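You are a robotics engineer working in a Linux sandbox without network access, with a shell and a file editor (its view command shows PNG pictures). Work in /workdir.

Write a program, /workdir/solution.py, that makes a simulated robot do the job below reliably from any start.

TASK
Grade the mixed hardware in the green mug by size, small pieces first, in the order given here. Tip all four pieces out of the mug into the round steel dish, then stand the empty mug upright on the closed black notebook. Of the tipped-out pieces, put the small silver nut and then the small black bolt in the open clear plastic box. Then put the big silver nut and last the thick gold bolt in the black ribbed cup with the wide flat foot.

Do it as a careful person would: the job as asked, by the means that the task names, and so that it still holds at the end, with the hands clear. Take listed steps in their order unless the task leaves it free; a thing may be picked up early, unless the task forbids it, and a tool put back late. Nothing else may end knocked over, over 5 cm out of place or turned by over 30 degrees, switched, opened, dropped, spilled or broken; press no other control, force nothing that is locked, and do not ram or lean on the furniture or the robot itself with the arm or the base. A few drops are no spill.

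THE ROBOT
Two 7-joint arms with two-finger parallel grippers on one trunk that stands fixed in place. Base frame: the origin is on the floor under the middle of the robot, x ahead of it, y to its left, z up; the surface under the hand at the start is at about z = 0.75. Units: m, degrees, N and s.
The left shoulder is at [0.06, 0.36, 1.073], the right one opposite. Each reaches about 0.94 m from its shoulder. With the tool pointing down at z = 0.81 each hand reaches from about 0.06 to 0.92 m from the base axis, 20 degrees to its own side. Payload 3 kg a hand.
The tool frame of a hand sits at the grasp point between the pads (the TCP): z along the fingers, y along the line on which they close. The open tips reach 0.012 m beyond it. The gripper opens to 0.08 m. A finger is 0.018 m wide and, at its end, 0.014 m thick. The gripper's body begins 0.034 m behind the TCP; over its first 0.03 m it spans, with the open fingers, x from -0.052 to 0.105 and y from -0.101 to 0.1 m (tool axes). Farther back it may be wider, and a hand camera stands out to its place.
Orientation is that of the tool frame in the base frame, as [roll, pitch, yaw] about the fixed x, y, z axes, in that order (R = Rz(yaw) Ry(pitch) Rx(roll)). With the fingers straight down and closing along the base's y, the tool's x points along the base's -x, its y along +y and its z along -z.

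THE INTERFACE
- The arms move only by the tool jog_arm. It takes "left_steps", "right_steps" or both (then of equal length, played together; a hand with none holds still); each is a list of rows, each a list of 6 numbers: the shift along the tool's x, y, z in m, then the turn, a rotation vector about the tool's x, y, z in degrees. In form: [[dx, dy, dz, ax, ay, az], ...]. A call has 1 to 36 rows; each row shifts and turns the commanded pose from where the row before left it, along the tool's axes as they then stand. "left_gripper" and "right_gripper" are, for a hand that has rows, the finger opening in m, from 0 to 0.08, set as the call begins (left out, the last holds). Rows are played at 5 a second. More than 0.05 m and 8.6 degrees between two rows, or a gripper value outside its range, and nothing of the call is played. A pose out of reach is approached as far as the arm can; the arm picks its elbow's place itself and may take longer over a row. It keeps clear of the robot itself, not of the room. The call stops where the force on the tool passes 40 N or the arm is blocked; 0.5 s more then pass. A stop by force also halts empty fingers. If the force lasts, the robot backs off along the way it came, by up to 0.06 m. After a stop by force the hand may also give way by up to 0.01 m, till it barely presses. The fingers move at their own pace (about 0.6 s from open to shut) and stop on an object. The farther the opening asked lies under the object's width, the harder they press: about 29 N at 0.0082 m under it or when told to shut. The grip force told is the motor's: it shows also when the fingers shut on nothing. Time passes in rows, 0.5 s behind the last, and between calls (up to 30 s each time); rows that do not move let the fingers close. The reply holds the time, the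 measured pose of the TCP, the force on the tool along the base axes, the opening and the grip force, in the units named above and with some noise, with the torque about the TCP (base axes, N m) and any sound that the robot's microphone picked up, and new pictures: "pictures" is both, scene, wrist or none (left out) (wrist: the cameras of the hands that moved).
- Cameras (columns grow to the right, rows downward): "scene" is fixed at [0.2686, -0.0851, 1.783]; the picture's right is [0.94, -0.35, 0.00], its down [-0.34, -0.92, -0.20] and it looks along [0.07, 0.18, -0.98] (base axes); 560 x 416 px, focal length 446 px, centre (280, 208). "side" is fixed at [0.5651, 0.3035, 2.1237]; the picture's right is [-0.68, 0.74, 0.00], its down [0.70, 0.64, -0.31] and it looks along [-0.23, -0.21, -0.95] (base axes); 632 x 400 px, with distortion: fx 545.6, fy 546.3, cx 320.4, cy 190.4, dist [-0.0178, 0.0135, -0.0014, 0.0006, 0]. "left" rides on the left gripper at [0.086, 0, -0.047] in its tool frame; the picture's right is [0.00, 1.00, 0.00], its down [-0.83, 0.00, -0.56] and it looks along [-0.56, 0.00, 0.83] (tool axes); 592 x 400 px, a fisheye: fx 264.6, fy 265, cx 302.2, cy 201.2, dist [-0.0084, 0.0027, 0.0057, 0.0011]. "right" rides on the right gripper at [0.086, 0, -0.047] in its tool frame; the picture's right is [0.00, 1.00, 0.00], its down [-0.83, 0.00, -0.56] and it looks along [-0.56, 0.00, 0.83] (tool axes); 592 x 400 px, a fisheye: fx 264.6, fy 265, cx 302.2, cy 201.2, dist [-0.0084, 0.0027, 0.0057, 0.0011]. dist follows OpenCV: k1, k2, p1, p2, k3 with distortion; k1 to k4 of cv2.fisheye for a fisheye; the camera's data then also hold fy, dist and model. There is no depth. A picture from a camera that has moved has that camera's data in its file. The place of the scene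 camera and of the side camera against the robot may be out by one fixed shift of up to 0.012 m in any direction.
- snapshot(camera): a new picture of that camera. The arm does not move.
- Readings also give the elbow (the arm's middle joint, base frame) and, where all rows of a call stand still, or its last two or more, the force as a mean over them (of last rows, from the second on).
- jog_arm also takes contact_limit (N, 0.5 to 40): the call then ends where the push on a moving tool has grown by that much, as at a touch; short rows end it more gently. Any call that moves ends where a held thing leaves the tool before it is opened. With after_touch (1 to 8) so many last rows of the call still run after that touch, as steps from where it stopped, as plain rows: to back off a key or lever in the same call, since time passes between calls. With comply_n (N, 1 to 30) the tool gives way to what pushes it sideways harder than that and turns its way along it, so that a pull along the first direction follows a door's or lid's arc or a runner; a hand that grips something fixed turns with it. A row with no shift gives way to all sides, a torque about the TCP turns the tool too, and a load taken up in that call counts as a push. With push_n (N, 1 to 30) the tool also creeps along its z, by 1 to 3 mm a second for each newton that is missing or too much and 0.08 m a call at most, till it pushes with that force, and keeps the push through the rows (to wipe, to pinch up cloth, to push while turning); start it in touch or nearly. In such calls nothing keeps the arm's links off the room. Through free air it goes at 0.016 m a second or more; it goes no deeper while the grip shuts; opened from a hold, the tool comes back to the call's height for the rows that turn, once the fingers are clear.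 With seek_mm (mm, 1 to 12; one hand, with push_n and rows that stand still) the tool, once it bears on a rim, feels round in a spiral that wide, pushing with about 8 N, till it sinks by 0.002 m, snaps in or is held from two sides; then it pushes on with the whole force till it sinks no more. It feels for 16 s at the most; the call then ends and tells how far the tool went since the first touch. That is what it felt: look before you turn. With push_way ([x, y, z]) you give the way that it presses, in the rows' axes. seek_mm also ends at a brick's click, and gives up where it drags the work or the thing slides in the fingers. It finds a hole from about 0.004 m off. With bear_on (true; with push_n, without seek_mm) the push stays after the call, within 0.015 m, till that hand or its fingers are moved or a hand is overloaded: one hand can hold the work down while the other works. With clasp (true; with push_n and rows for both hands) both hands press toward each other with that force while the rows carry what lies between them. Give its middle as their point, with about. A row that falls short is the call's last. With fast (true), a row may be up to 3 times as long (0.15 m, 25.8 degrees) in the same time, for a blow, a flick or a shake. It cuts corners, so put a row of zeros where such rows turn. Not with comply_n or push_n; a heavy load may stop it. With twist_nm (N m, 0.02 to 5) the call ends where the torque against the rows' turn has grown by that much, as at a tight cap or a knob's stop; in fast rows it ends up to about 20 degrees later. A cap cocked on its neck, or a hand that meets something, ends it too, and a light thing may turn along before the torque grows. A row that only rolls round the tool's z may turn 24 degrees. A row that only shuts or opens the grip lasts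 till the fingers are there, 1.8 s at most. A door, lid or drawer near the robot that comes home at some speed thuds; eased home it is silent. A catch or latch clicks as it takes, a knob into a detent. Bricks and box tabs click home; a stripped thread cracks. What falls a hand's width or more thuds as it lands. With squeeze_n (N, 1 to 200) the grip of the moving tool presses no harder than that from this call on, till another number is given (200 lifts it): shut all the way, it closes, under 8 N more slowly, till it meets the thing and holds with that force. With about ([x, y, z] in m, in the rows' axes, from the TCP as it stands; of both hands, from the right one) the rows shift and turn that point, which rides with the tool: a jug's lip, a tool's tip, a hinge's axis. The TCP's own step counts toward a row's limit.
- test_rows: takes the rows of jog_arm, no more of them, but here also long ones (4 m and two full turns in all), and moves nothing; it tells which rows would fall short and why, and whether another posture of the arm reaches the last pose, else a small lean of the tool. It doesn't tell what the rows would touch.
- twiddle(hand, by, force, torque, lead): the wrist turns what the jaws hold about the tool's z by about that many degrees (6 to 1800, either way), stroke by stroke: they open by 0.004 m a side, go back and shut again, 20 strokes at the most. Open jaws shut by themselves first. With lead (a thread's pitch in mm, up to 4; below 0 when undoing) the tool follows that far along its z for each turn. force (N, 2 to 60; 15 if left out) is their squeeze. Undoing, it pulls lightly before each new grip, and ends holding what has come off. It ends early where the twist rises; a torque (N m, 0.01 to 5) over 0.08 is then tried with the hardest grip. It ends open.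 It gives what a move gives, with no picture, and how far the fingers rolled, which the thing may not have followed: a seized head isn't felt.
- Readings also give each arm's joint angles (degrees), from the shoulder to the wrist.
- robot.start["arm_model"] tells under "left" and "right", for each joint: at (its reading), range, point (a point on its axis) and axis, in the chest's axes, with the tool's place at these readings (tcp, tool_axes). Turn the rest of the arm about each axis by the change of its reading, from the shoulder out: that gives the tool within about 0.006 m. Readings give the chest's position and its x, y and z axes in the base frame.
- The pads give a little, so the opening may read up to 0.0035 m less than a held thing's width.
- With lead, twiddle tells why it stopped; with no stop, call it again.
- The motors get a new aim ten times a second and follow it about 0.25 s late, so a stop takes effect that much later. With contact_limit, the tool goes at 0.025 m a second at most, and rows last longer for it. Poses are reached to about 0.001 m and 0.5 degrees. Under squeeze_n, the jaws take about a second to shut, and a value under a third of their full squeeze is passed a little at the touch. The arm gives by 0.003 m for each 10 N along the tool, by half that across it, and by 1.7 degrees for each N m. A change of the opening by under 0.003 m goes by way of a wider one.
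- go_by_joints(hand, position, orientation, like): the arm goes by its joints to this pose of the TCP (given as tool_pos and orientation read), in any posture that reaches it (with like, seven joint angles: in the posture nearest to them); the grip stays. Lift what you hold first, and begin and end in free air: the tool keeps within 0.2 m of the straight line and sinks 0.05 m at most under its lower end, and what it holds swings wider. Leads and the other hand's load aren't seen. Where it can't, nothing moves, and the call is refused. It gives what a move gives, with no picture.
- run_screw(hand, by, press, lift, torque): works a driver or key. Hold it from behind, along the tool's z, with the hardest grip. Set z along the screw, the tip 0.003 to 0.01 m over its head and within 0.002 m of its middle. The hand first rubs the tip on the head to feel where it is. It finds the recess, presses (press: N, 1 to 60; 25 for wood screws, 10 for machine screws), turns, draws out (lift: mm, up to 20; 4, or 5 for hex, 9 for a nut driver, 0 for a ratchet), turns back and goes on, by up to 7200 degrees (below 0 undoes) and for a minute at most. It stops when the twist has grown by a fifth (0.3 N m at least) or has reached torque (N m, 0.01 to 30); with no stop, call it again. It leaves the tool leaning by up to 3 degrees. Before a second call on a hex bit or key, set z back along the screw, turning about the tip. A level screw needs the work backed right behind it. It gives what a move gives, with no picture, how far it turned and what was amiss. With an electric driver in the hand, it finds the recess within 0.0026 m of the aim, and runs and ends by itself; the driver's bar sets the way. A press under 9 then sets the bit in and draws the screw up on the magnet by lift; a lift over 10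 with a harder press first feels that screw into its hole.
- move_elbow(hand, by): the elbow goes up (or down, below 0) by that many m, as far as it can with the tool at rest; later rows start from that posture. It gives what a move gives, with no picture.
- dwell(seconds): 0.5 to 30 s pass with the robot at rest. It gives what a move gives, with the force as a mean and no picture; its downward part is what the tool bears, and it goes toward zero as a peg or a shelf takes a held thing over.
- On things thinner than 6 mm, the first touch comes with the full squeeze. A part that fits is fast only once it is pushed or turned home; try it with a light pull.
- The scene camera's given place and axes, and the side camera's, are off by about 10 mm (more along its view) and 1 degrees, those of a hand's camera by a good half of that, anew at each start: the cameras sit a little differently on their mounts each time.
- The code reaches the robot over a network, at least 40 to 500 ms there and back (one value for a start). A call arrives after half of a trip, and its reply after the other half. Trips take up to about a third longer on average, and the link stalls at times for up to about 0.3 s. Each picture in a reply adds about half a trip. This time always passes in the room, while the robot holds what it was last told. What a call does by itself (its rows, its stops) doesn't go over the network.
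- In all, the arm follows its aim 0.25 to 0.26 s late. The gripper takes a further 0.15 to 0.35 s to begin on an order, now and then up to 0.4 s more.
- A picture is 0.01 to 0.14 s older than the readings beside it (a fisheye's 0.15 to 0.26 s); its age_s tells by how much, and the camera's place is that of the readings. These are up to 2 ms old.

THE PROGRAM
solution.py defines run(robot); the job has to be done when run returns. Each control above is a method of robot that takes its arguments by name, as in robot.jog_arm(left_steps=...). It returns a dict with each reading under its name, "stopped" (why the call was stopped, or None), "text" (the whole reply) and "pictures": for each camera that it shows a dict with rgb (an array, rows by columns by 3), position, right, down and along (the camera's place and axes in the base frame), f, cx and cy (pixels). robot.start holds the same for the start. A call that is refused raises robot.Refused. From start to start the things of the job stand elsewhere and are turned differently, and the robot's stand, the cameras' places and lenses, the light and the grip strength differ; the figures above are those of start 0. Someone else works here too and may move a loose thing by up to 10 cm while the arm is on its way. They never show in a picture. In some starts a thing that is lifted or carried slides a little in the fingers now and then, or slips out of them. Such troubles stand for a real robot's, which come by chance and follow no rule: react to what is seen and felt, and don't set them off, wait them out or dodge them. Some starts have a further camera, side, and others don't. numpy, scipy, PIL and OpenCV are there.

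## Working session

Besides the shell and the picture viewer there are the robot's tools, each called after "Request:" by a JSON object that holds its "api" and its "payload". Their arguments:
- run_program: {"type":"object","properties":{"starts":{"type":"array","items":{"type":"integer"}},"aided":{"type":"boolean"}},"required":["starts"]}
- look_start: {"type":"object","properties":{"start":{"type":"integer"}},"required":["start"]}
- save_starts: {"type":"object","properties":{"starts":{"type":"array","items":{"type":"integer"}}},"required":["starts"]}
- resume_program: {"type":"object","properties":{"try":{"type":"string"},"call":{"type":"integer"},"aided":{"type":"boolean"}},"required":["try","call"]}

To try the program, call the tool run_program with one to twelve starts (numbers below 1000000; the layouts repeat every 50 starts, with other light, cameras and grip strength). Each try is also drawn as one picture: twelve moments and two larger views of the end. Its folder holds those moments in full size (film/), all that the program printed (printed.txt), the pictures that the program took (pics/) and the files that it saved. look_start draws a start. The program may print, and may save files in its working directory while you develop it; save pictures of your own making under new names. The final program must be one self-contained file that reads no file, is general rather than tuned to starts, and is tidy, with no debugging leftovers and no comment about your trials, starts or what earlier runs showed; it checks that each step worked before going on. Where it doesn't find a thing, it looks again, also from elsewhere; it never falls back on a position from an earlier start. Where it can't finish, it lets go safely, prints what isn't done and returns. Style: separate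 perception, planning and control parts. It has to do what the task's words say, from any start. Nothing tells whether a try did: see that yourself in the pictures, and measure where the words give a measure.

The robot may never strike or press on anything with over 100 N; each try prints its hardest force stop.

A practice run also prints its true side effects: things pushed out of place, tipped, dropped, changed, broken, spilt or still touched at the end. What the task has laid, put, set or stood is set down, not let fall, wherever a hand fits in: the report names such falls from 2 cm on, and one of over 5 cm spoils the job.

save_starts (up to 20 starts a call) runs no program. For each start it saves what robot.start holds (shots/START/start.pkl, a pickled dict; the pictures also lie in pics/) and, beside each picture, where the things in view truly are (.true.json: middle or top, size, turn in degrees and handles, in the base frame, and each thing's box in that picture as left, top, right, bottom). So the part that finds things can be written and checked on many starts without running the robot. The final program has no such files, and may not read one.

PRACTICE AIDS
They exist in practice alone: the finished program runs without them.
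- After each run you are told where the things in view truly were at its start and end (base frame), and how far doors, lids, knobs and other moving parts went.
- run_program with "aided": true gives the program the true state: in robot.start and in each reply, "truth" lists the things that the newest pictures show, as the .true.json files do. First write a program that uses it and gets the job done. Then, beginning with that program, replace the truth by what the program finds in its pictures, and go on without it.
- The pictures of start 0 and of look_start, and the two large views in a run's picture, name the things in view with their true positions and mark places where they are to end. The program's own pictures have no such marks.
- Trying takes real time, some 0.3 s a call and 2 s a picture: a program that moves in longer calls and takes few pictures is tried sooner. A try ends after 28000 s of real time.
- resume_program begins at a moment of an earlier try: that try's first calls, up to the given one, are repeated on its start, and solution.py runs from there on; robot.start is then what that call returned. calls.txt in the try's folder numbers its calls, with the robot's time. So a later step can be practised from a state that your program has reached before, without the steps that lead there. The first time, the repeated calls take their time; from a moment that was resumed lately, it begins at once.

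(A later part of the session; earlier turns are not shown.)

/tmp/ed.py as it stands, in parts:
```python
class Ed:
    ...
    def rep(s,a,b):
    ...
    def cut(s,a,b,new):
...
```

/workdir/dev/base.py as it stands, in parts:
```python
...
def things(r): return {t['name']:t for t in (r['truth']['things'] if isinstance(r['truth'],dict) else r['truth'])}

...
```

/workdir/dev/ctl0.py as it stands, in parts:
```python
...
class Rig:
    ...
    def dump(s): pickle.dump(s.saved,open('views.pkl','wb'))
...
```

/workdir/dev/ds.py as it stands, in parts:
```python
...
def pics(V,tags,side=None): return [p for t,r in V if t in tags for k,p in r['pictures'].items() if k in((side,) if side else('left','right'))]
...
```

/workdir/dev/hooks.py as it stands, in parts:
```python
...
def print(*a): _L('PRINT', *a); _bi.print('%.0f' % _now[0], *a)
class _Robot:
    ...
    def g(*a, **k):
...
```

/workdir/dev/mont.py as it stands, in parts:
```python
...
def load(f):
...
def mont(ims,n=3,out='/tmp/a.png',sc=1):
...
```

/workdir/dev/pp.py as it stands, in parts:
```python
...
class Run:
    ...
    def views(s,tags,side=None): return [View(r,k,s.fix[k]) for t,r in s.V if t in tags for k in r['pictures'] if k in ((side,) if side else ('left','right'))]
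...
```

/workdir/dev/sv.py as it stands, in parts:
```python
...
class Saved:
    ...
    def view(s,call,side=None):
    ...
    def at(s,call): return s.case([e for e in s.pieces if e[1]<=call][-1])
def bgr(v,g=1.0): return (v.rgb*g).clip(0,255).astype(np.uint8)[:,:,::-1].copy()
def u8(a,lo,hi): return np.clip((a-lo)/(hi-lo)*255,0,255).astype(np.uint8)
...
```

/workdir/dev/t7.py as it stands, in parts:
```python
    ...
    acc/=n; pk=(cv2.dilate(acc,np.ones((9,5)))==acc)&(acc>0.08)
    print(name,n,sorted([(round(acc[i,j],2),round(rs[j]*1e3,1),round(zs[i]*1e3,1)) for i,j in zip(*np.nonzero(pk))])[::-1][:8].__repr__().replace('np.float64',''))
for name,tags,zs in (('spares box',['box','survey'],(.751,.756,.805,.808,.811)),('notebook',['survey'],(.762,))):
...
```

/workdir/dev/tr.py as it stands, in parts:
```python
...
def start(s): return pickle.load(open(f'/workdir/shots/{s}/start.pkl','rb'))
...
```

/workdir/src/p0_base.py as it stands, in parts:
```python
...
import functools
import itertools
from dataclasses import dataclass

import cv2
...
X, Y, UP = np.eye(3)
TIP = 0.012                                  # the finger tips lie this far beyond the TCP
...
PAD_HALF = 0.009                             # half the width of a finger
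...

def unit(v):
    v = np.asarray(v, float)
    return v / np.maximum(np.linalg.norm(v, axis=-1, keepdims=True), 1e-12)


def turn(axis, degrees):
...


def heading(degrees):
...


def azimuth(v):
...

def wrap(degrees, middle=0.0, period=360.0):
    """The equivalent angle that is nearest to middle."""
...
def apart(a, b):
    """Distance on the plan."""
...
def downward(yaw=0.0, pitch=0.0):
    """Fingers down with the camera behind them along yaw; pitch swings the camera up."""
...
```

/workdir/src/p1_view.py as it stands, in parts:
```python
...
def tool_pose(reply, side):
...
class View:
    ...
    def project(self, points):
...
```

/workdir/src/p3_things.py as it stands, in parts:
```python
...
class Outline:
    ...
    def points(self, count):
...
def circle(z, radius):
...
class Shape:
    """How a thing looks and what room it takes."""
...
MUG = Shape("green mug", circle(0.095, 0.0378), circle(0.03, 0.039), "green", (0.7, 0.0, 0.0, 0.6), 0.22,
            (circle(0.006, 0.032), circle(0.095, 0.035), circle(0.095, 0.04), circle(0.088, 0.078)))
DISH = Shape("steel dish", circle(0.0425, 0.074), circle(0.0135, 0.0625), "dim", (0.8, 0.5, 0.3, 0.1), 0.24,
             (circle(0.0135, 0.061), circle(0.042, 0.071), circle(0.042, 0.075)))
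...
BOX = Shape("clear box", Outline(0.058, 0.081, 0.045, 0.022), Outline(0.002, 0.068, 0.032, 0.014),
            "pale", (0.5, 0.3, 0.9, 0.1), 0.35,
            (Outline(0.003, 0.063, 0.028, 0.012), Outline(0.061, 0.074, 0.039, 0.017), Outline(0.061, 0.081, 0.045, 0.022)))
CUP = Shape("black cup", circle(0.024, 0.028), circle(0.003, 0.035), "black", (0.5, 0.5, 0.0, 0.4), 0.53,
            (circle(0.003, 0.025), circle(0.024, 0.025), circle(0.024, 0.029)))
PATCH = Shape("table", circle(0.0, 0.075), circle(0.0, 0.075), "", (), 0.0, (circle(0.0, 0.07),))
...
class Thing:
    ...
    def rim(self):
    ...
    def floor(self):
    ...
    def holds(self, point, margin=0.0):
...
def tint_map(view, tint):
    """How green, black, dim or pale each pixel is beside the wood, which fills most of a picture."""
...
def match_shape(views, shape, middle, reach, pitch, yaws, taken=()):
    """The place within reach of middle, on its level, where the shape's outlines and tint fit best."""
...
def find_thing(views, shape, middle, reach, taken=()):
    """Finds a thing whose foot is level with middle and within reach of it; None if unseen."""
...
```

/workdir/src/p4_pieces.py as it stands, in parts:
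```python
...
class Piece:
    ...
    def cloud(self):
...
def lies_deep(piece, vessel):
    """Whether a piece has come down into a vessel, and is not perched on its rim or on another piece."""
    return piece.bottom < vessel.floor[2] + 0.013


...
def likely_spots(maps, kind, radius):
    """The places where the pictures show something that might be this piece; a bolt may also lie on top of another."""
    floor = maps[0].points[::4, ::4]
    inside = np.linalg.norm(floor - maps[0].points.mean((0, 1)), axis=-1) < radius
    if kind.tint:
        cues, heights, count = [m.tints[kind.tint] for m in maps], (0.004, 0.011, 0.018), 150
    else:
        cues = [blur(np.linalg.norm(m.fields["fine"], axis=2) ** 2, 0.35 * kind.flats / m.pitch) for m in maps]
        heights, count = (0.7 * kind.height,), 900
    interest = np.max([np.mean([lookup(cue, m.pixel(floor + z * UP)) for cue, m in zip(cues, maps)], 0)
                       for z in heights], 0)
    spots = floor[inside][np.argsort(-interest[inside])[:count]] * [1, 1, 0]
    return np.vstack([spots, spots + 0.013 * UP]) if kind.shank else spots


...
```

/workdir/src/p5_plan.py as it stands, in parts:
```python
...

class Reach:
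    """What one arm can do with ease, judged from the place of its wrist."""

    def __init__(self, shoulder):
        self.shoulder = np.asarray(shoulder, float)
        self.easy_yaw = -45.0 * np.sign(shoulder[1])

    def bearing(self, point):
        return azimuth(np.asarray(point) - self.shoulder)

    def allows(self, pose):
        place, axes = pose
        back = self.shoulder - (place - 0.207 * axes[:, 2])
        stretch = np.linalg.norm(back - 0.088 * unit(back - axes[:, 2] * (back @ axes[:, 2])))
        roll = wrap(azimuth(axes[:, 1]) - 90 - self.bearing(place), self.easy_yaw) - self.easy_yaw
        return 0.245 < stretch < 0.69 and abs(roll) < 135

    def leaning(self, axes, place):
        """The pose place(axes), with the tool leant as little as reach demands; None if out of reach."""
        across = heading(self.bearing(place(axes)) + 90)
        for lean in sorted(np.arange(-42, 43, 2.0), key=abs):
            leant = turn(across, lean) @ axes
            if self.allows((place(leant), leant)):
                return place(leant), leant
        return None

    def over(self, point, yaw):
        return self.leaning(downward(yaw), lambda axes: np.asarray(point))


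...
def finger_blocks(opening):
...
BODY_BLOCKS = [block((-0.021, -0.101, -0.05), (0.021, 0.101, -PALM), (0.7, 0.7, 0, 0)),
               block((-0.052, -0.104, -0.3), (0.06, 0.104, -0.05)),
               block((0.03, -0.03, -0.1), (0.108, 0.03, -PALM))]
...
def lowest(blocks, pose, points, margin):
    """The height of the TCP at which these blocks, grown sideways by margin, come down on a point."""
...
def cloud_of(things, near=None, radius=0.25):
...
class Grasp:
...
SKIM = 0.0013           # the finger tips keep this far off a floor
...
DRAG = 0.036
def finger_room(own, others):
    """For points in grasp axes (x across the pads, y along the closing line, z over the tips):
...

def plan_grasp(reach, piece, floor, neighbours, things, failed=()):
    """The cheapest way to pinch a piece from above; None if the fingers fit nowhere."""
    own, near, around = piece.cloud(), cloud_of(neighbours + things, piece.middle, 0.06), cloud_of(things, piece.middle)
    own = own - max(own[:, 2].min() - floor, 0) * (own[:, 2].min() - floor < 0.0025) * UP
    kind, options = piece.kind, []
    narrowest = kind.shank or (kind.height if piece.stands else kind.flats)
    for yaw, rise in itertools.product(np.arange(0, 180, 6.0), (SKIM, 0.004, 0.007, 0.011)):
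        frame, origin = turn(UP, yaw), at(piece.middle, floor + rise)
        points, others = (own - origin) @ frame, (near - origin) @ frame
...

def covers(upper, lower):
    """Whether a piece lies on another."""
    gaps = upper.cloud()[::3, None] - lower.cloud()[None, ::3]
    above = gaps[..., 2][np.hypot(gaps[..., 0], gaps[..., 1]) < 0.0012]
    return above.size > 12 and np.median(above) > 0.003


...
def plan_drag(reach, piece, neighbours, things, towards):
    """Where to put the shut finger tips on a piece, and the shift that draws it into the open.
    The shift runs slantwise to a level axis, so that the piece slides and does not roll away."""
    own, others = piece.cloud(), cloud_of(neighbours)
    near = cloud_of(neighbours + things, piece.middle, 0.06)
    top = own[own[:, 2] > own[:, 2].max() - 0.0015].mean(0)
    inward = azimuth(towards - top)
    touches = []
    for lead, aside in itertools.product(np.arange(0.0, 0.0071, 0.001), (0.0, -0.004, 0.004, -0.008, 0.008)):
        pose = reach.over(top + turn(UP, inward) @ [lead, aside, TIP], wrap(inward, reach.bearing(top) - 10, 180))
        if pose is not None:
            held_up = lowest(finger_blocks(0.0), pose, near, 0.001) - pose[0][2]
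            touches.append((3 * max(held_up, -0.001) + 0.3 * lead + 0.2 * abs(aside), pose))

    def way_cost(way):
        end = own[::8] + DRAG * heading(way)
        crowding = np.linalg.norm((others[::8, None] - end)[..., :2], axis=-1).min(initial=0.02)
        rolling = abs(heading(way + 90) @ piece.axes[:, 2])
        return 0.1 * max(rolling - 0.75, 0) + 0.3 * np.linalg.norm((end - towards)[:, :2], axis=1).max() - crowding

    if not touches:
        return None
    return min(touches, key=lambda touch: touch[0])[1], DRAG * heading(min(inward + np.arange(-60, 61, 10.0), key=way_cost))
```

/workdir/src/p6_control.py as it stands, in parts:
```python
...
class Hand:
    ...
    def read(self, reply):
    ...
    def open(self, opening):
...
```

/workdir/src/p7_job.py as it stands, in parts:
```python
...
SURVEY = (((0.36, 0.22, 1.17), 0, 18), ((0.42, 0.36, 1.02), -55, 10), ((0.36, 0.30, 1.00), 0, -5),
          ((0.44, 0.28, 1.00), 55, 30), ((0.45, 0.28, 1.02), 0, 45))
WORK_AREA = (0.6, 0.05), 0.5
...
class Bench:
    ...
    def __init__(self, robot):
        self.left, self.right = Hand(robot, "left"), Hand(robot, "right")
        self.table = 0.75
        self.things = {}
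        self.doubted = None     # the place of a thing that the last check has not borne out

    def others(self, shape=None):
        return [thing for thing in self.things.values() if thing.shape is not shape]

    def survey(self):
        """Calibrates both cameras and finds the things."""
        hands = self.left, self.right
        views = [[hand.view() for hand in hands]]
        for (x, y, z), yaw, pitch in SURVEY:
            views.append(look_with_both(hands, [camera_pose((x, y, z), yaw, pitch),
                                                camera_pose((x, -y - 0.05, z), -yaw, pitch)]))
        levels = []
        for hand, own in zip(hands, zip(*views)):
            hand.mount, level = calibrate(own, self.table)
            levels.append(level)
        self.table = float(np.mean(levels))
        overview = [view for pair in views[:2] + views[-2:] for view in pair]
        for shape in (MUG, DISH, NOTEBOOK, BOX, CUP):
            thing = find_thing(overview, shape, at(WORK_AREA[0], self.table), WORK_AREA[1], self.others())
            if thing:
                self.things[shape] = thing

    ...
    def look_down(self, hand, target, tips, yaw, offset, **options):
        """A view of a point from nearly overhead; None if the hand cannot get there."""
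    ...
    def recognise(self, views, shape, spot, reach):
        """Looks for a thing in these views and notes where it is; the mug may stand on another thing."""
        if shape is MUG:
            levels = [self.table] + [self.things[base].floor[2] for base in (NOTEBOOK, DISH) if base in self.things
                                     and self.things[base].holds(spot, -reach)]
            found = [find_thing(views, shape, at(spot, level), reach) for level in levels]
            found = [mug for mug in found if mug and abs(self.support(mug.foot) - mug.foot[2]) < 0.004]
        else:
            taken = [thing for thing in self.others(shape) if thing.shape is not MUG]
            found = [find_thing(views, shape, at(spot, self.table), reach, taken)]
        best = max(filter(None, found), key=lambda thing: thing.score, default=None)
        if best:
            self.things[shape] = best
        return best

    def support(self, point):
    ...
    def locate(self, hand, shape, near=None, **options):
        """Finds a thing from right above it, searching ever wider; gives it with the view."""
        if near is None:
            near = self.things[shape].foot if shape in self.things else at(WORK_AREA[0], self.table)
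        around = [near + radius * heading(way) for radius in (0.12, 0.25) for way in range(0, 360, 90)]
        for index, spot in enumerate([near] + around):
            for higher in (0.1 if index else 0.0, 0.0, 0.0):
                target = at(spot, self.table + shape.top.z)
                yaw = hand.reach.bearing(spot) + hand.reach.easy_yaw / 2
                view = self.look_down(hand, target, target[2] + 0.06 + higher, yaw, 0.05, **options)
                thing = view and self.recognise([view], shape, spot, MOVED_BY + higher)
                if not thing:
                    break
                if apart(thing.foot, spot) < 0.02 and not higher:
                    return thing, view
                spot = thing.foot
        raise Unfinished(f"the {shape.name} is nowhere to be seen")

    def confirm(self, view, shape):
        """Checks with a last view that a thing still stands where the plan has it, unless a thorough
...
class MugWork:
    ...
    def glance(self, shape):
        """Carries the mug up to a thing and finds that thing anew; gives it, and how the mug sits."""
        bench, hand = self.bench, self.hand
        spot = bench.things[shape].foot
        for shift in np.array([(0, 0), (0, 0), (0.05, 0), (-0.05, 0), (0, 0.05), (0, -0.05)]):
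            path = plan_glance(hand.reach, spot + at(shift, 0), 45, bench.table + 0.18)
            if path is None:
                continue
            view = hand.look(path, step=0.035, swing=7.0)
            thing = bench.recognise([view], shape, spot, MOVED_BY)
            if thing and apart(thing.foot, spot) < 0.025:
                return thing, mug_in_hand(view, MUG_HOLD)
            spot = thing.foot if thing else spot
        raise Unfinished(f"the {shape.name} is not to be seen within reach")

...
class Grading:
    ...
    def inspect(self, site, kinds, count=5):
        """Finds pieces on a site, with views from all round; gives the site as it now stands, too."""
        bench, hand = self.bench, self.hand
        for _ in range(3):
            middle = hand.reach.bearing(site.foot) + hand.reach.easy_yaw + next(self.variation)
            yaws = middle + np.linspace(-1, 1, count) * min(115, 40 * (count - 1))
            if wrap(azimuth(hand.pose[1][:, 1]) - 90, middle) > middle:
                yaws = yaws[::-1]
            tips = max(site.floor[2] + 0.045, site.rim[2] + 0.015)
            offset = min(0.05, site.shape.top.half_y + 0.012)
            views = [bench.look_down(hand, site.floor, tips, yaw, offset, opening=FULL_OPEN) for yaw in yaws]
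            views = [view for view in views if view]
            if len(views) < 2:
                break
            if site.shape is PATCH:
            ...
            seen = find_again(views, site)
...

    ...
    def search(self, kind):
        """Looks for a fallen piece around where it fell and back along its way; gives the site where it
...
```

```bash
cd /workdir
python3 - <<'EOF'
import glob,re,collections,numpy as np
D=collections.defaultdict(list)
for f in glob.glob('/workdir/runs/01[5-8]_*/log.txt'):
    for l in open(f):
        m=re.search(r'find ([a-z ]+) (\d) r([\d.]+) z\d+ (NONE|[\d.]+)( at \[[^]]*\] err \[([^]]*)\])?',l)
        if m:
            e=np.hypot(*map(float,m[6].split())) if m[6] else 0
            D[m[1],m[2],m[3]].append((-1 if m[4]=='NONE' else float(m[4]),e,f.split('/')[-2]))
for k in sorted(D):
    v=sorted(D[k]); print(k,len(v),'none',sum(x[0]<0 for x in v),'low',[x[0] for x in v if x[0]>=0][:5],'med',v[len(v)//2][0],'maxerr %.1f'%max(x[1] for x in v))
EOF
grep -E "find black cup" runs/018_start32/log.txt | head -8 | cut -c1-120; cat dev/t14.py
```

```text
('black cup', '1', '0.03') 15 none 0 low [0.6, 0.63, 0.65, 0.68, 0.68] med 0.71 maxerr 1.5
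('black cup', '1', '0.12') 64 none 1 low [0.92, 0.94, 0.95, 0.95, 0.95] med 0.99 maxerr 2.2
('black cup', '1', '0.23') 1 none 0 low [0.97] med 0.97 maxerr 1.0
('black cup', '3', '0.03') 63 none 0 low [0.97, 0.97, 1.0, 1.0, 1.01] med 1.09 maxerr 1.8
('black cup', '8', '0.50') 32 none 1 low [0.55, 0.62, 0.68, 0.69, 0.71] med 0.94 maxerr 3.5
('black notebook', '1', '0.12') 32 none 0 low [0.65, 0.65, 0.66, 0.68, 0.68] med 0.72 maxerr 4.4
('black notebook', '8', '0.50') 32 none 0 low [0.56, 0.62, 0.67, 0.68, 0.7] med 0.76 maxerr 5.8
('clear box', '1', '0.03') 16 none 0 low [0.35, 0.36, 0.4, 0.4, 0.45] med 0.48 maxerr 4.1
('clear box', '1', '0.12') 64 none 0 low [0.36, 0.37, 0.38, 0.38, 0.42] med 0.51 maxerr 3.0
('clear box', '3', '0.03') 64 none 0 low [0.44, 0.48, 0.48, 0.48, 0.49] med 0.57 maxerr 2.7
('clear box', '8', '0.50') 32 none 0 low [0.39, 0.45, 0.45, 0.46, 0.46] med 0.53 maxerr 3.0
('green mug', '1', '0.12') 124 none 21 low [0.22, 0.23, 0.24, 0.24, 0.24] med 0.32 maxerr 30.7
('green mug', '8', '0.50') 32 none 0 low [0.31, 0.34, 0.34, 0.36, 0.37] med 0.54 maxerr 3.3
('steel dish', '1', '0.03') 82 none 0 low [0.21, 0.21, 0.21, 0.22, 0.22] med 0.29 maxerr 13.7
('steel dish', '1', '0.12') 32 none 0 low [0.34, 0.35, 0.35, 0.39, 0.39] med 0.49 maxerr 11.2
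('steel dish', '5', '0.03') 215 none 0 low [0.5, 0.5, 0.51, 0.51, 0.52] med 0.71 maxerr 2.0
('steel dish', '8', '0.50') 32 none 0 low [0.34, 0.35, 0.36, 0.38, 0.38] med 0.48 maxerr 4.2
  5  14.4 find black cup 8 r0.50 z750 NONE
123 469.5 find black cup 1 r0.12 z750 NONE
124 472.6 find black cup 1 r0.23 z750 0.97 at [792. -34.] err [1. 0.]
125 476.1 find black cup 1 r0.12 z750 0.96 at [792. -34.] err [1. 0.]
132 501.1 find black cup 3 r0.03 z750 0.97 at [791.2 -34. ] err [0.2 0. ]
143 541.2 find black cup 1 r0.12 z750 0.95 at [792.4 -34. ] err [1.4 0. ]
150 565.5 find black cup 3 r0.03 z750 1.00 at [791.6 -34.8] err [ 0.6 -0.8]
# confirm views: image-space support at the known place and at displaced places
from sv import *
def field_of(view,faint=0.1,sigma=1.2):
    class S: pass
    s=S(); s.log=np.log(view.rgb.astype(np.float32)+6); s.clear=view.clear
    return Sheet.edges(s,faint,sigma)
def support(view,field,thing,shifts,outline):
    loop=thing.foot+outline.points(120)@turn(UP,thing.yaw).T
    px=view.project(loop[None]+shifts[:,None])
    t=np.roll(px,-1,1)-np.roll(px,1,1); a=2*np.arctan2(t[...,1],t[...,0])
    f=lookup(field,px); c=lookup(view.clear,px,cv2.INTER_NEAREST)
    return (f[...,0]*np.cos(a)+f[...,1]*np.sin(a)).sum(1)/(c.sum(1)+20)
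near=0.001*np.array([(x,y,z) for x in range(-3,4) for y in range(-3,4) for z in (-2,0,2)])
rs=np.random.default_rng(0)
res={}
for run in sys.argv[1:]:
    s=Saved(run); last={}
    for e in s.things:
        sh=BYNAME[e[3]]
        if len(e[2])==1 and e[5]<0.03 and sh in last:
            v=s.view(*e[2][0]); th=Thing(sh,e[4],last[sh],1); f=field_of(v)
            def sc(th): return (support(v,f,th,near,sh.top)+0.6*support(v,f,th,near,sh.base)).max()
            far=[Thing(sh,th.foot+rs.uniform(0.015,0.1)*heading(rs.uniform(0,360)),th.yaw,1) for _ in range(12)]
            old=lambda t: match_shape([v],sh,t.foot,0.004,0.002,[t.yaw]).score
            res.setdefault(sh.name,[]).append((sc(th),max(sc(t) for t in far),old(th),max(old(t) for t in far[:6])))
        elif e[6]: last[sh]=e[6][1]
np.set_printoptions(precision=2)
for n,r in res.items():
    r=np.array(r); print(n,len(r))
    for i,l in enumerate(('img true','img moved','old true','old moved')): print('  ',l,np.percentile(r[:,i],[0,5,25,50,75,95,100]))
```

```bash
cd /workdir && cat > dev/t20.py <<'EOF'
exec(open('/workdir/dev/sv.py').read())
res={}
for d in sorted(glob.glob('/workdir/runs/01[5-8]_*'))[int(sys.argv[1])::2]:
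    n=d.split('/')[-1]; S=Saved(n); known={}; done=set()
    for e in S.things:
        sh=BYNAME[e[3]]
        if e[6] and e[5]>0.1 and len(e[2])==1 and (sh,e[4][2]>0.757) not in done:
            done.add((sh,e[4][2]>0.757))
            v=S.view(*e[2][0]); true=Thing(Shape('x',circle(0,0.001),circle(0,0.001),'',(),0,(circle(0,0.001),)),e[6][0],0,1)
            taken=[true]+([t for s,t in known.items() if s is not sh and s is not MUG] if sh is not MUG else [])
            yaws=[0.0] if sh.top.corner==sh.top.half_x else np.arange(0,180,7.5)
            f=match_shape([v],sh,e[4],0.125,0.002,yaws,taken)
            full=Thing(sh,*e[6]); g=match_shape([v],sh,e[4],0.225,0.002,yaws,taken+[full])
            res.setdefault((sh.name,e[4][2]>0.757),[]).append((e[6][2],f.score,g.score,n))
        if e[6] and sh is not MUG: known[sh]=Thing(sh,*e[6])
pickle.dump(res,open(f'/tmp/t20_{sys.argv[1]}.pkl','wb'))
EOF
(OMP_NUM_THREADS=1 python3 dev/t20.py 0 & OMP_NUM_THREADS=1 python3 dev/t20.py 1; wait); python3 - <<'EOF'
import pickle,numpy as np
np.set_printoptions(precision=2,suppress=True,linewidth=150)
a,b=[pickle.load(open(f'/tmp/t20_{i}.pkl','rb')) for i in (0,1)]
for k in a:
    r=a[k]+b.get(k,[]); x=np.array([q[:3] for q in r]); print(k,len(r))
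    for i,l in enumerate(('true','false>2cm','false off it')): print('   ',l,np.percentile(x[:,i],[0,10,50,90,100]))
    print('    worst',[(q[3],round(q[0],2),round(q[1],2)) for q in sorted(r)[:4]])
EOF
```

```text
('green mug', np.False_) 32
    true [0.3  0.32 0.34 0.38 0.39]
    false>2cm [0.18 0.19 0.21 0.23 0.25]
    false off it [0.17 0.17 0.19 0.21 0.23]
    worst [('017_start24', 0.3, 0.19), ('015_start5', 0.3, 0.23), ('018_start31', 0.31, 0.2), ('018_start34', 0.32, 0.19)]
('steel dish', np.False_) 32
    true [0.34 0.39 0.49 0.7  0.77]
    false>2cm [0.11 0.14 0.17 0.2  0.28]
    false off it [0.09 0.1  0.13 0.16 0.21]
    worst [('016_start15', 0.34, 0.13), ('018_start32', 0.35, 0.28), ('015_start9', 0.35, 0.26), ('016_start13', 0.39, 0.17)]
('black notebook', np.False_) 32
    true [0.65 0.68 0.72 0.8  0.81]
    false>2cm [0.51 0.53 0.55 0.59 0.62]
    false off it [0.22 0.23 0.26 0.27 0.29]
    worst [('017_start26', 0.65, 0.54), ('018_start32', 0.65, 0.51), ('017_start25', 0.66, 0.53), ('018_start27', 0.68, 0.53)]
('green mug', np.True_) 32
    true [0.23 0.25 0.43 0.48 0.49]
    false>2cm [0.17 0.19 0.25 0.28 0.32]
    false off it [0.15 0.16 0.18 0.2  0.23]
    worst [('017_start22', 0.23, 0.2), ('017_start23', 0.24, 0.21), ('018_start32', 0.24, 0.22), ('018_start27', 0.24, 0.17)]
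('clear box', np.False_) 32
    true [0.38 0.43 0.51 0.6  0.63]
    false>2cm [0.25 0.27 0.31 0.35 0.39]
    false off it [0.12 0.16 0.23 0.34 0.36]
    worst [('015_start10', 0.38, 0.27), ('016_start18', 0.38, 0.28), ('017_start25', 0.43, 0.32), ('015_start11', 0.43, 0.29)]
('black cup', np.False_) 32
    true [0.94 0.97 1.   1.02 1.03]
    false>2cm [0.26 0.28 0.32 0.41 0.75]
    false off it [0.12 0.14 0.35 0.55 0.82]
    worst [('017_start22', 0.94, 0.4), ('018_start33', 0.96, 0.33), ('017_start26', 0.96, 0.32), ('018_start30', 0.97, 0.31)]
```

```bash
cd /workdir && cat > dev/t21.py <<'EOF'
exec(open('/workdir/dev/sv.py').read())
ims=[]
for n,high in (('017_start22',1),('018_start27',1),('017_start24',0)):
    S=Saved(n)
    e=[e for e in S.things if e[3]=='green mug' and len(e[2])==1 and e[6] and (e[4][2]>0.757)==high][0]
    v=S.view(*e[2][0]); im=bgr(v,1.3); t=Thing(MUG,*e[6])
    g=cv2.cvtColor(u8(tint_map(v,'green'),0,1),cv2.COLOR_GRAY2BGR)
    for o in (MUG.top,MUG.base): cv2.polylines(g,[v.project(t.foot+o.points(60)).astype(np.int32)],True,(0,0,255),1)
    ims+= [im,g]
mont(ims,2,sc=0.8)
EOF
OMP_NUM_THREADS=1 python3 dev/t21.py
```

```text
(no output)
```

View /tmp/a.png

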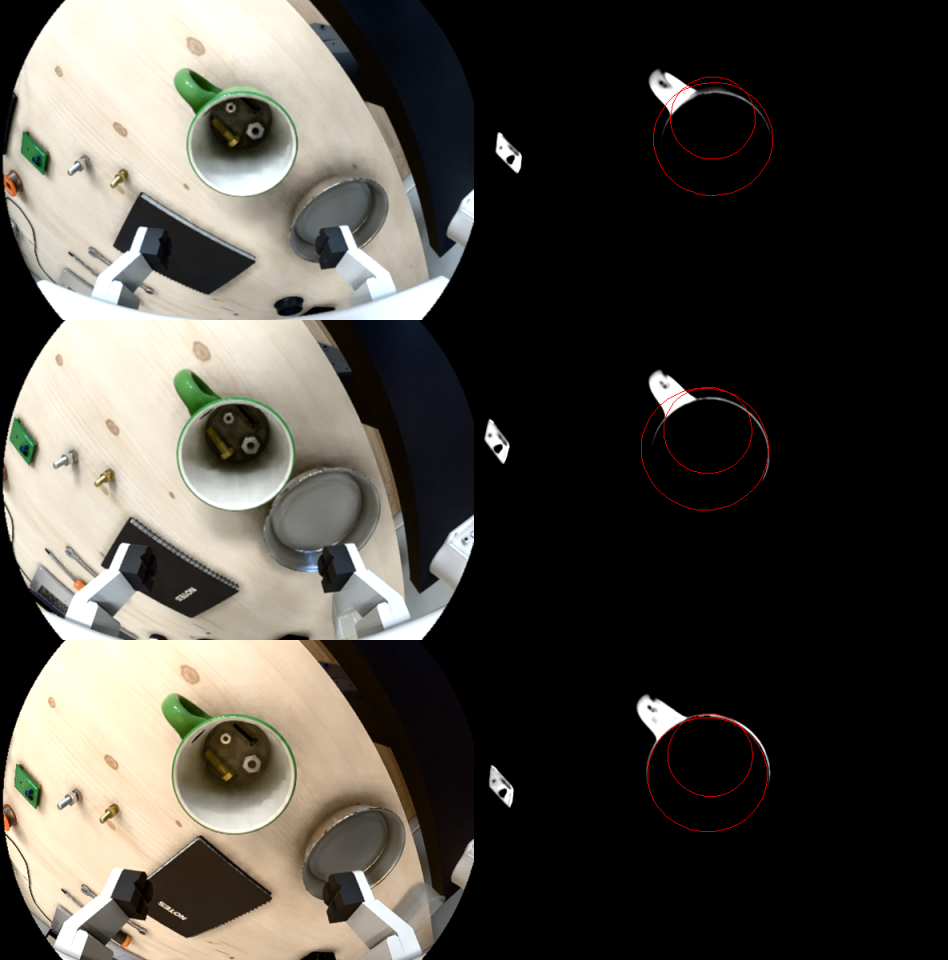

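```bash
cd /workdir && cat > dev/t22.py <<'EOF'
exec(open('/workdir/dev/sv.py').read())
res={}; rs=np.random.default_rng(0)
for d in sorted(glob.glob('/workdir/runs/01[5-8]_*'))[int(sys.argv[1])::2]:
    n=d.split('/')[-1]; S=Saved(n)
    V=[S.view(c,s) for c in (0,1,4,5) for s in ('left','right')]
    first={BYNAME[e[3]]:Thing(BYNAME[e[3]],*e[6]) for e in S.things if e[1]==5 and e[6]}
    for sh in (BOX,DISH):
        yaws=[0.0] if sh is DISH else np.arange(0,180,7.5)
        f=match_shape(V,sh,at(WORK_AREA[0],first[sh].foot[2]),0.5,0.002,yaws,[t for t in first.values() if t.shape is not CUP and (sh is BOX or t.shape in (MUG,DISH))])
        res.setdefault('survey '+sh.name,[]).append((first[sh].score,f.score))
    for e in S.things:
        sh=BYNAME[e[3]]
        if sh in (BOX,CUP) and e[6] and len(e[2])==1 and e[5]>0.1 and e[1]+1 in S.pics:
            v=S.view(e[1]+1); th=Thing(sh,*e[6])
            if not th.holds(v.tool[0],-0.01): continue
            sc=lambda p: match_shape([v],sh,p,0.004,0.002,[th.yaw]).score
            res.setdefault('confirm '+sh.name,[]).append((sc(th.foot),max(sc(th.foot+rs.uniform(0.015,0.03)*heading(rs.uniform(0,360))) for _ in range(3)),max(sc(th.foot+rs.uniform(0.03,0.1)*heading(rs.uniform(0,360))) for _ in range(3))))
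pickle.dump(res,open(f'/tmp/t20_{sys.argv[1]}.pkl','wb'))
EOF
(OMP_NUM_THREADS=1 python3 dev/t22.py 0 & OMP_NUM_THREADS=1 python3 dev/t22.py 1; wait); python3 - <<'EOF'
import pickle,numpy as np
np.set_printoptions(precision=2,suppress=True,linewidth=150)
a,b=[pickle.load(open(f'/tmp/t20_{i}.pkl','rb')) for i in (0,1)]
for k in a:
    x=np.array(a[k]+b.get(k,[])); print(k,len(x))
    for i in range(x.shape[1]): print('   ',i,np.percentile(x[:,i],[0,10,50,90,100]))
EOF
```

```text
survey clear box 32
    0 [0.39 0.46 0.53 0.61 0.65]
    1 [0.25 0.25 0.28 0.3  0.31]
survey steel dish 32
    0 [0.34 0.38 0.47 0.59 0.81]
    1 [0.17 0.17 0.19 0.21 0.23]
confirm clear box 64
    0 [0.27 0.36 0.47 0.54 0.59]
    1 [0.04 0.12 0.22 0.33 0.37]
    2 [0.03 0.06 0.09 0.22 0.33]
confirm black cup 63
    0 [0.58 0.65 0.71 0.76 0.8 ]
    1 [0.18 0.25 0.34 0.48 0.52]
    2 [0.03 0.06 0.11 0.19 0.27]
```

```bash
cd /workdir && cat dev/ed.py | head -20 && python3 - <<'EOF'
import sys; sys.path.insert(0,'dev')
from ed import Ed
with Ed('src/p3_things.py') as e:
    e.rep('"pale", (0.5, 0.3, 0.9, 0.1), 0.35,','"pale", (0.5, 0.3, 0.9, 0.1), 0.3,')
    e.rep('(0.5, 0.5, 0.0, 0.4), 0.53,','(0.5, 0.5, 0.0, 0.4), 0.78,')
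with Ed('src/p4_pieces.py') as e:
    e.rep('''    return piece.bottom < vessel.floor[2] + 0.013
''','''    return piece.bottom < vessel.floor[2] + 0.013 and piece.middle[2] < vessel.rim[2] + 0.002
''')
    e.rep('''    """The places where the pictures show something that might be this piece; a bolt may also lie on top of another."""''',
          '''    """The places that show something like this piece; a bolt may also lie on top of another piece."""''')
with Ed('src/p5_plan.py') as e:
    a=e.s.index('def plan_grasp(') if hasattr(e,'s') else None
    print([x for x in dir(e) if not x.startswith('__')])
EOF
```

```text
class Ed:
    def __init__(s,p): s.p='/workdir/'+p; s.s=open(s.p).read()
    def __enter__(s): return s
    def __exit__(s,e,*a):
        if e is None: open(s.p,'w').write(s.s)
    def rep(s,a,b):
        assert a in s.s,('missing in '+s.p,a)
        s.s=s.s.replace(a,b)
    def cut(s,a,b,new):
        i=s.s.index(a); j=s.s.index(b,i+1) if b else len(s.s)
        s.s=s.s[:i]+new+s.s[j:]
['cut', 'p', 'rep', 's']
```

```bash
cd /workdir && python3 - <<'EOF'
import sys; sys.path.insert(0,'dev')
from ed import Ed
with Ed('src/p5_plan.py') as e:
    e.cut('def plan_grasp(','def covers(','''def pinches(piece, own, near, floor, yaw, failed):
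    """The ways to pinch a piece with upright fingers at one yaw, each as its cost, the place of the
    tips, the opening, the piece's width, whether the hold is firm, and the piece's points about the tips."""
    narrowest = piece.kind.shank or (piece.kind.height if piece.stands else piece.kind.flats)
    frame = turn(UP, yaw)
    for rise in (SKIM, 0.004, 0.007, 0.011):
        origin = at(piece.middle, floor + rise)
        points, others = (own - origin) @ frame, (near - origin) @ frame
        for shift in np.arange(-0.018, 0.0181, 0.0015):
            moved = points - shift * X
            between = moved[np.abs(moved[:, 0]) < PAD_HALF]
            pinched = between[between[:, 2] > (0.003 if rise > SKIM else 0.001)]
            if len(pinched) < 8:
                continue
            width, share = np.ptp(pinched[:, 1]), np.ptp(pinched[:, 0]) / min(np.ptp(points[:, 0]), 0.017)
            tapers = np.ptp(between[between[:, 2] > 0, 1]) > width + 0.0015
            if share < 0.35 or tapers or not 0.9 * narrowest < width < narrowest + 0.009:
                continue
            room, low, high = finger_room(moved, others - shift * X)
            if room < -0.0005:
                continue
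            tips = origin + frame @ [shift, (low + high) / 2, 0]
            misses = sum(apart(tips, place) < 0.006 and abs(wrap(yaw - tried, 0, 180)) < 25 for place, tried in failed)
            cost = (1.6 * (3 - 1000 * room) + 200 * (width - narrowest) + 9 * max(0.9 - share, 0) + 120 * abs(shift)
                    + 1.5 * (rise > SKIM) + 4 * misses)
            yield cost, tips, high - low, width, share > 0.6, (moved - np.median(pinched[:, 1]) * Y) @ frame.T


def plan_grasp(reach, piece, floor, neighbours, things, failed):
    """The cheapest pinch for which the whole hand has room, leaning if need be; None if there is none."""
    own = piece.cloud()
    if 0 < piece.bottom - floor < 0.0025:
        own = own - (piece.bottom - floor) * UP
    near, around = cloud_of(neighbours + things, piece.middle, 0.06), cloud_of(things, piece.middle)
    options = [(cost + 0.25 * abs(pitch), yaw, pitch, *pinch) for yaw in np.arange(0, 180, 6.0)
               for cost, *pinch in sorted(pinches(piece, own, near, floor, yaw, failed), key=first)[:3]
               for pitch in (0, -15, 15, -30, 30)]
    for cost, yaw, pitch, tips, opening, width, firm, held in sorted(options, key=first):
        for way in sorted((yaw, yaw + 180), key=lambda way: abs(wrap(way - reach.bearing(tips), -20) + 20)):
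            pose = reach.leaning(downward(way, pitch),
                                 lambda axes: tips - TIP * axes[:, 2] + PAD_HALF * abs(axes[2, 0]) * UP)
            if pose is None or lowest(BODY_BLOCKS, pose, around, 0.008) > pose[0][2] - 0.002:
                continue
            place, axes = pose
            clear = max(lowest(finger_blocks(opening), pose, np.vstack([own, near]), 0.003) + 0.002, place[2] + 0.006)
            return Grasp(piece.kind, pose, opening, width, clear, (tips + held - place) @ axes, firm, cost)
    return None


''')
    e.rep("min(touches, key=lambda touch: touch[0])[1], DRAG * heading(min(inward + np.arange(-60, 61, 10.0), key=way_cost))",
          "min(touches, key=first)[1], DRAG * heading(min(inward + np.arange(-60, 61, 10.0), key=way_cost))")
with Ed('src/p0_base.py') as e:
    e.rep("import itertools\n","import itertools\nimport operator\n")
    e.rep('''def unit(v):''','''first = operator.itemgetter(0)


def unit(v):''')
with Ed('src/p7_job.py') as e:
    e.rep("((0.45, 0.28, 1.02), 0, 45))","((0.45, 0.28, 1.02), 0, 45), ((0.62, 0.16, 1.03), 0, 12))")
    e.rep("views[:2] + views[-2:]","views[:2] + views[-3:]")
    e.rep('''        self.things = {}
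''','''        self.things = {}
        self.lookalikes = []    # what has seemed to be the cup from above, but not from the sides
''')
    e.rep('''        return [thing for thing in self.things.values() if thing.shape is not shape]
''','''        return [thing for thing in self.things.values() if thing.shape is not shape] + self.lookalikes
''')
    e.rep('''"""Looks for a thing in these views and notes where it is; the mug may stand on another thing."""''',
          '''"""Looks for a thing in these views; the mug may stand on another thing."""''')
    e.rep('''        best = max(filter(None, found), key=lambda thing: thing.score, default=None)
        if best:
            self.things[shape] = best
        return best
''','''        return max(filter(None, found), key=lambda thing: thing.score, default=None)

    def is_genuine(self, hand, thing, view):
        """Whether a find is what it seems. Other black pots differ from the cup only by height and foot,
        so a cup at a new place is also looked at from two sides."""
        known = self.things.get(thing.shape)
        if thing.shape is not CUP or known and apart(known.foot, thing.foot) < 0.02:
            return True
        yaws = hand.reach.bearing(thing.foot) + hand.reach.easy_yaw / 2 + np.array([60, -60])
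        sides = [self.look_down(hand, thing.rim, thing.rim[2] + 0.06, yaw, 0.09) for yaw in yaws]
        if find_thing([view, *filter(None, sides)], thing.shape, thing.foot, 0.025):
            return True
        self.lookalikes.append(thing)
        return False
''')
    e.rep('''                if apart(thing.foot, spot) < 0.02 and not higher:
                    return thing, view
''','''                if apart(thing.foot, spot) < 0.02 and not higher:
                    if not self.is_genuine(hand, thing, view):
                        break
                    self.things[shape] = thing
                    return thing, view
''')
    e.rep('''            if thing and apart(thing.foot, spot) < 0.025:
                return thing''','''            if thing and apart(thing.foot, spot) < 0.025:
                bench.things[shape] = thing
                return thing''')
    e.rep('''            tips = max(site.floor[2] + 0.045, site.rim[2] + 0.015)
''','''            tips = max(site.floor[2] + (0.065 if site.shape is PATCH else 0.045), site.rim[2] + 0.015)
''')
EOF
grep -n "first\b" src/*.py | grep -v '"""' | cut -c1-150
```

```text
src/p0_base.py:25:first = operator.itemgetter(0)
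src/p2_mount.py:61:        i, j, first, second, weights = matches
src/p2_mount.py:64:            gaps = np.einsum("nij,nj->ni", weights, on_table(x, i, first) - on_table(x, j, second))
src/p4_pieces.py:18:        def line(a, b, first, second, radius=0.0):
src/p4_pieces.py:21:                edges.append(np.r_[a + part * (b - a), (b - a) / count, first, second, radius])
src/p5_plan.py:240:               for cost, *pinch in sorted(pinches(piece, own, near, floor, yaw, failed), key=first)[:3]
src/p5_plan.py:242:    for cost, yaw, pitch, tips, opening, width, firm, held in sorted(options, key=first):
src/p5_plan.py:315:    return min(touches, key=first)[1], DRAG * heading(min(inward + np.arange(-60, 61, 10.0), key=way_cost))
src/p6_control.py:70:        for first in range(0, len(rows), MOST_ROWS):
src/p6_control.py:71:            if picture and first + MOST_ROWS >= len(rows):
src/p6_control.py:73:            self.read(self.robot.jog_arm(**{self.side + "_steps": rows[first:first + MOST_ROWS]}, **options))
src/p6_control.py:130:    for first in range(0, count + 3, MOST_ROWS):
src/p6_control.py:131:        steps = {hand.side + "_steps": own[first:first + MOST_ROWS] for hand, own in zip(hands, rows)}
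```

```bash
cd /workdir && python3 - <<'EOF'
import sys; sys.path.insert(0,'dev')
from ed import Ed
with Ed('src/p0_base.py') as e:
    e.rep('first = operator.itemgetter(0)\n\n\n','')
with Ed('src/p5_plan.py') as e:
    e.rep('key=first','key=by_cost')
    e.rep('''class Reach:''','''by_cost = operator.itemgetter(0)


class Reach:''')
EOF
cat > dev/t23.py <<'EOF'
exec(open('/workdir/dev/sv.py').read())
R=Reach([0.06,0.36,1.073])
def things_at(S,call):
    k={}
    for e in S.things:
        if e[1]<=call and e[6] and (e[3]!='green mug' or e[6][2]>0.3): k[e[3]]=Thing(BYNAME[e[3]],*e[6])
    return list(k.values())
for a in sys.argv[1:]:
    n,calls=a.split(':'); S=Saved(n)
    for c in map(int,calls.split(',')):
        V,kinds,site,F,T=S.at(c)
        for k,p in F.items():
            t=time.time(); g=plan_grasp(R,p,max(site.floor[2],p.bottom-0.005),[q for q in F.values() if q is not p],things_at(S,c),[])
            print(n,c,k.name,g and ('firm'*g.firm,round(g.cost,1),round(g.width*1e3,1),g.pose[0]*1e3,round(np.degrees(np.arccos(-0.99999*g.pose[1][2,2]))),g.load.min(0)*1e3,g.load.max(0)*1e3),'%.1fs'%(time.time()-t))
EOF
OMP_NUM_THREADS=1 python3 dev/t23.py 020_start38:63 018_start33:29,47,58 | sed 's/np.float64//g; s/array//g' | cut -c1-190
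```

```text
020_start38 63 small silver nut None 1.1sTraceback (most recent call last):
  File "/workdir/dev/t23.py", line 14, in <module>
    print(n,c,k.name,g and ('firm'*g.firm,round(g.cost,1),round(g.width*1e3,1),g.pose[0]*1e3,round(np.degrees(np.arccos(-0.99999*g.pose[1][2,2]))),g.load.min(0)*1e3,g.load.max(0)*1e3),'%.1fs'%(time.time()-t))
                            ~~~~~~^~~~~~~
TypeError: can't multiply sequence by non-int of type 'numpy.bool'
```

```bash
cd /workdir && sed -i "s/'firm'\*g.firm/'firm'*int(g.firm)/" dev/t23.py && cat > dev/t24.py <<'EOF'
exec(open('/workdir/dev/sv.py').read())
import tr
print([j['range'] for j in tr.start(0)['arm_model']['left']['joints']] if 'joints' in tr.start(0)['arm_model']['left'] else tr.start(0)['arm_model']['left'].keys())
R=Reach([0.06,0.36,1.073]); rows=[]
for d in sorted(glob.glob('/workdir/runs/01[78]_*')):
    S=Saved(d.split('/')[-1])
    for c,r in S.pics.items():
        if c>20 and 'left' in r['pictures']:
            p,a=tool_pose(r,'left'); rows.append((wrap(azimuth(a[:,1])-90-R.bearing(p),-45),r['left_joint angles'][6],apart(p,R.shoulder)))
rows=np.array(rows)
for lo in range(-180,91,30):
    m=(rows[:,0]>=lo)&(rows[:,0]<lo+30)
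    if m.any(): print(lo,m.sum(),'q7+roll',np.percentile(rows[m,1]+rows[m,0],[0,10,50,90,100]),'q7',rows[m,1].min(),rows[m,1].max())
EOF
OMP_NUM_THREADS=1 python3 dev/t24.py
```

```text
dict_keys(['at', 'range', 'point', 'axis', 'slides', 'tcp', 'tool_axes'])
-180 66 q7+roll [-380.8 -342.2 -298.  -267.4 -265.5] q7 -203.0 -106.6
-150 62 q7+roll [-302.6 -276.4 -242.9 -229.2 -211.2] q7 -161.6 -88.9
-120 96 q7+roll [-250.7 -209.8 -185.1 -158.6 -155.5] q7 -132.8 -56.0
-90 81 q7+roll [-194.3 -155.7 -127.7  -97.3  -80.9] q7 -111.7 -20.7
-60 101 q7+roll [-143.8 -109.4  -79.2  -59.9  -48.1] q7 -84.3 -13.6
-30 184 q7+roll [-77.2 -53.5 -36.6  -1.2  22.2] q7 -51.9 25.9
0 123 q7+roll [-29.7   4.2  29.8  56.8  67.3] q7 -33.6 41.1
30 91 q7+roll [ 21.2  54.3  82.7 108.5 133.9] q7 -9.8 74.5
60 74 q7+roll [ 87.7 108.  128.3 156.8 167.7] q7 21.0 88.7
```

```bash
cd /workdir && sed -i 's/for pitch in (0, -15, 15, -30, 30)\]/for pitch in range(-30, 31, 6)]/' src/p5_plan.py && OMP_NUM_THREADS=1 python3 dev/t23.py 020_start38:63 018_start33:29,47,58 | sed 's/np.float64//g; s/array//g; s/  */ /g' | cut -c1-170; python3 -c "
import sys; sys.path.insert(0,'dev'); import tr; print(tr.start(0)['arm_model']['left']['range'])"
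```

```text
020_start38 63 small silver nut None 1.9s
018_start33 29 thick gold bolt ('firm', (5.9), (15.7), ([320.9, 15.8, 777.8]), 0, ([ -1.9, -19.9, 0.3]), ([32.6, 11. , 13.3])) 0.2s
018_start33 29 big silver nut ('', (5.4), (18.7), ([337.6, 40.6, 777.8]), 0, ([ 0.9, -11.7, 0.5]), ([20.1, 8.5, 13.3])) 0.3s
018_start33 29 small black bolt None 0.2s
018_start33 29 small silver nut ('firm', (0.9), (5.4), ([359.8, 43.4, 777.8]), 0, ([-5.7, -2.6, 3.1]), ([ 5.7, 2.8, 13.3])) 0.2s
018_start33 47 thick gold bolt ('firm', (6.0), (15.7), ([321.5, 14.8, 777.8]), 0, ([ -1.6, -20.5, -1. ]), ([32.4, 11. , 13.3])) 0.2s
018_start33 47 big silver nut ('', (5.4), (18.4), ([337.6, 40.2, 777.8]), 0, ([ 0.9, -11.2, 0.8]), ([20.1, 8.8, 13.3])) 0.2s
018_start33 47 small black bolt None 0.1s
018_start33 58 thick gold bolt ('', (9.4), (15.4), ([317.9, 12.1, 777.8]), 0, ([ -0.8, -16.5, -1.3]), ([35.2, 10.9, 13.3])) 0.2s
018_start33 58 big silver nut None 0.2s
018_start33 58 small black bolt ('firm', (4.6), (4.9), ([309.1, 56.8, 777.8]), 0, ([-15.8, -4.3, 4.3]), ([12.9, 4.3, 13.3])) 0.1s
[[-164.0, 164.0], [-99.0, 99.0], [-164.0, 164.0], [6.0, 174.0], [-164.0, 164.0], [-33.0, 179.0], [-209.0, 119.0]]
```

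```bash
cd /workdir && python3 - <<'EOF'
import sys; sys.path.insert(0,'dev')
from ed import Ed
with Ed('src/p5_plan.py') as e:
    e.cut('def pinches(','def plan_grasp(','''def pinches(piece, own, near, floor, yaw, rise, failed):
    """The ways to pinch a piece with upright fingers at this yaw and rise over the floor. Each has a cost,
    the tips' place, the opening, the piece's width, whether it holds firmly, and the piece about the tips."""
    narrowest = piece.kind.shank or (piece.kind.height if piece.stands else piece.kind.flats)
    frame, origin = turn(UP, yaw), at(piece.middle, floor + rise)
    points, others = (own - origin) @ frame, (near - origin) @ frame
    for shift in np.arange(-0.018, 0.0181, 0.0015):
        moved = points - shift * X
        between = moved[np.abs(moved[:, 0]) < PAD_HALF]
        pinched = between[between[:, 2] > (0.003 if rise > SKIM else 0.001)]
        if len(pinched) < 8:
            continue
        width, share = np.ptp(pinched[:, 1]), np.ptp(pinched[:, 0]) / min(np.ptp(points[:, 0]), 0.017)
        tapers = np.ptp(between[between[:, 2] > 0, 1]) > width + 0.0015
        if share < 0.35 or tapers or not 0.9 * narrowest < width < narrowest + 0.009:
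            continue
        room, low, high = finger_room(moved, others - shift * X)
        if room < -0.0005:
            continue
        tips = origin + frame @ [shift, (low + high) / 2, 0]
        misses = sum(apart(tips, place) < 0.006 and abs(wrap(yaw - tried, 0, 180)) < 25 for place, tried in failed)
        cost = (1.6 * (3 - 1000 * room) + 200 * (width - narrowest) + 9 * max(0.9 - share, 0) + 120 * abs(shift)
                + 1.5 * (rise > SKIM) + 4 * misses)
        yield cost, tips, high - low, width, share > 0.6, (moved - np.median(pinched[:, 1]) * Y) @ frame.T


''')
    e.cut('    options = [(cost + 0.25','    for cost, yaw, pitch, tips','''    options = []
    for yaw, rise in itertools.product(np.arange(0, 180, 6.0), (SKIM, 0.004, 0.007, 0.011)):
        for cost, *pinch in sorted(pinches(piece, own, near, floor, yaw, rise, failed), key=by_cost)[:2]:
            options += [(cost + 0.25 * abs(pitch), yaw, pitch, *pinch) for pitch in range(-32, 33, 8)]
''')
EOF
OMP_NUM_THREADS=1 python3 dev/t23.py 020_start38:63 018_start33:29 | sed 's/np.float64//g; s/array//g; s/  */ /g' | cut -c1-170
```

```text
020_start38 63 small silver nut None 2.0s
018_start33 29 thick gold bolt ('firm', (5.9), (15.7), ([320.9, 15.8, 777.8]), 0, ([ -1.9, -19.9, 0.3]), ([32.6, 11. , 13.3])) 0.3s
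018_start33 29 big silver nut ('', (5.4), (18.7), ([337.6, 40.6, 777.8]), 0, ([ 0.9, -11.7, 0.5]), ([20.1, 8.5, 13.3])) 0.3s
018_start33 29 small black bolt None 0.1s
018_start33 29 small silver nut ('firm', (0.9), (5.4), ([359.8, 43.4, 777.8]), 0, ([-5.7, -2.6, 3.1]), ([ 5.7, 2.8, 13.3])) 0.2s
```

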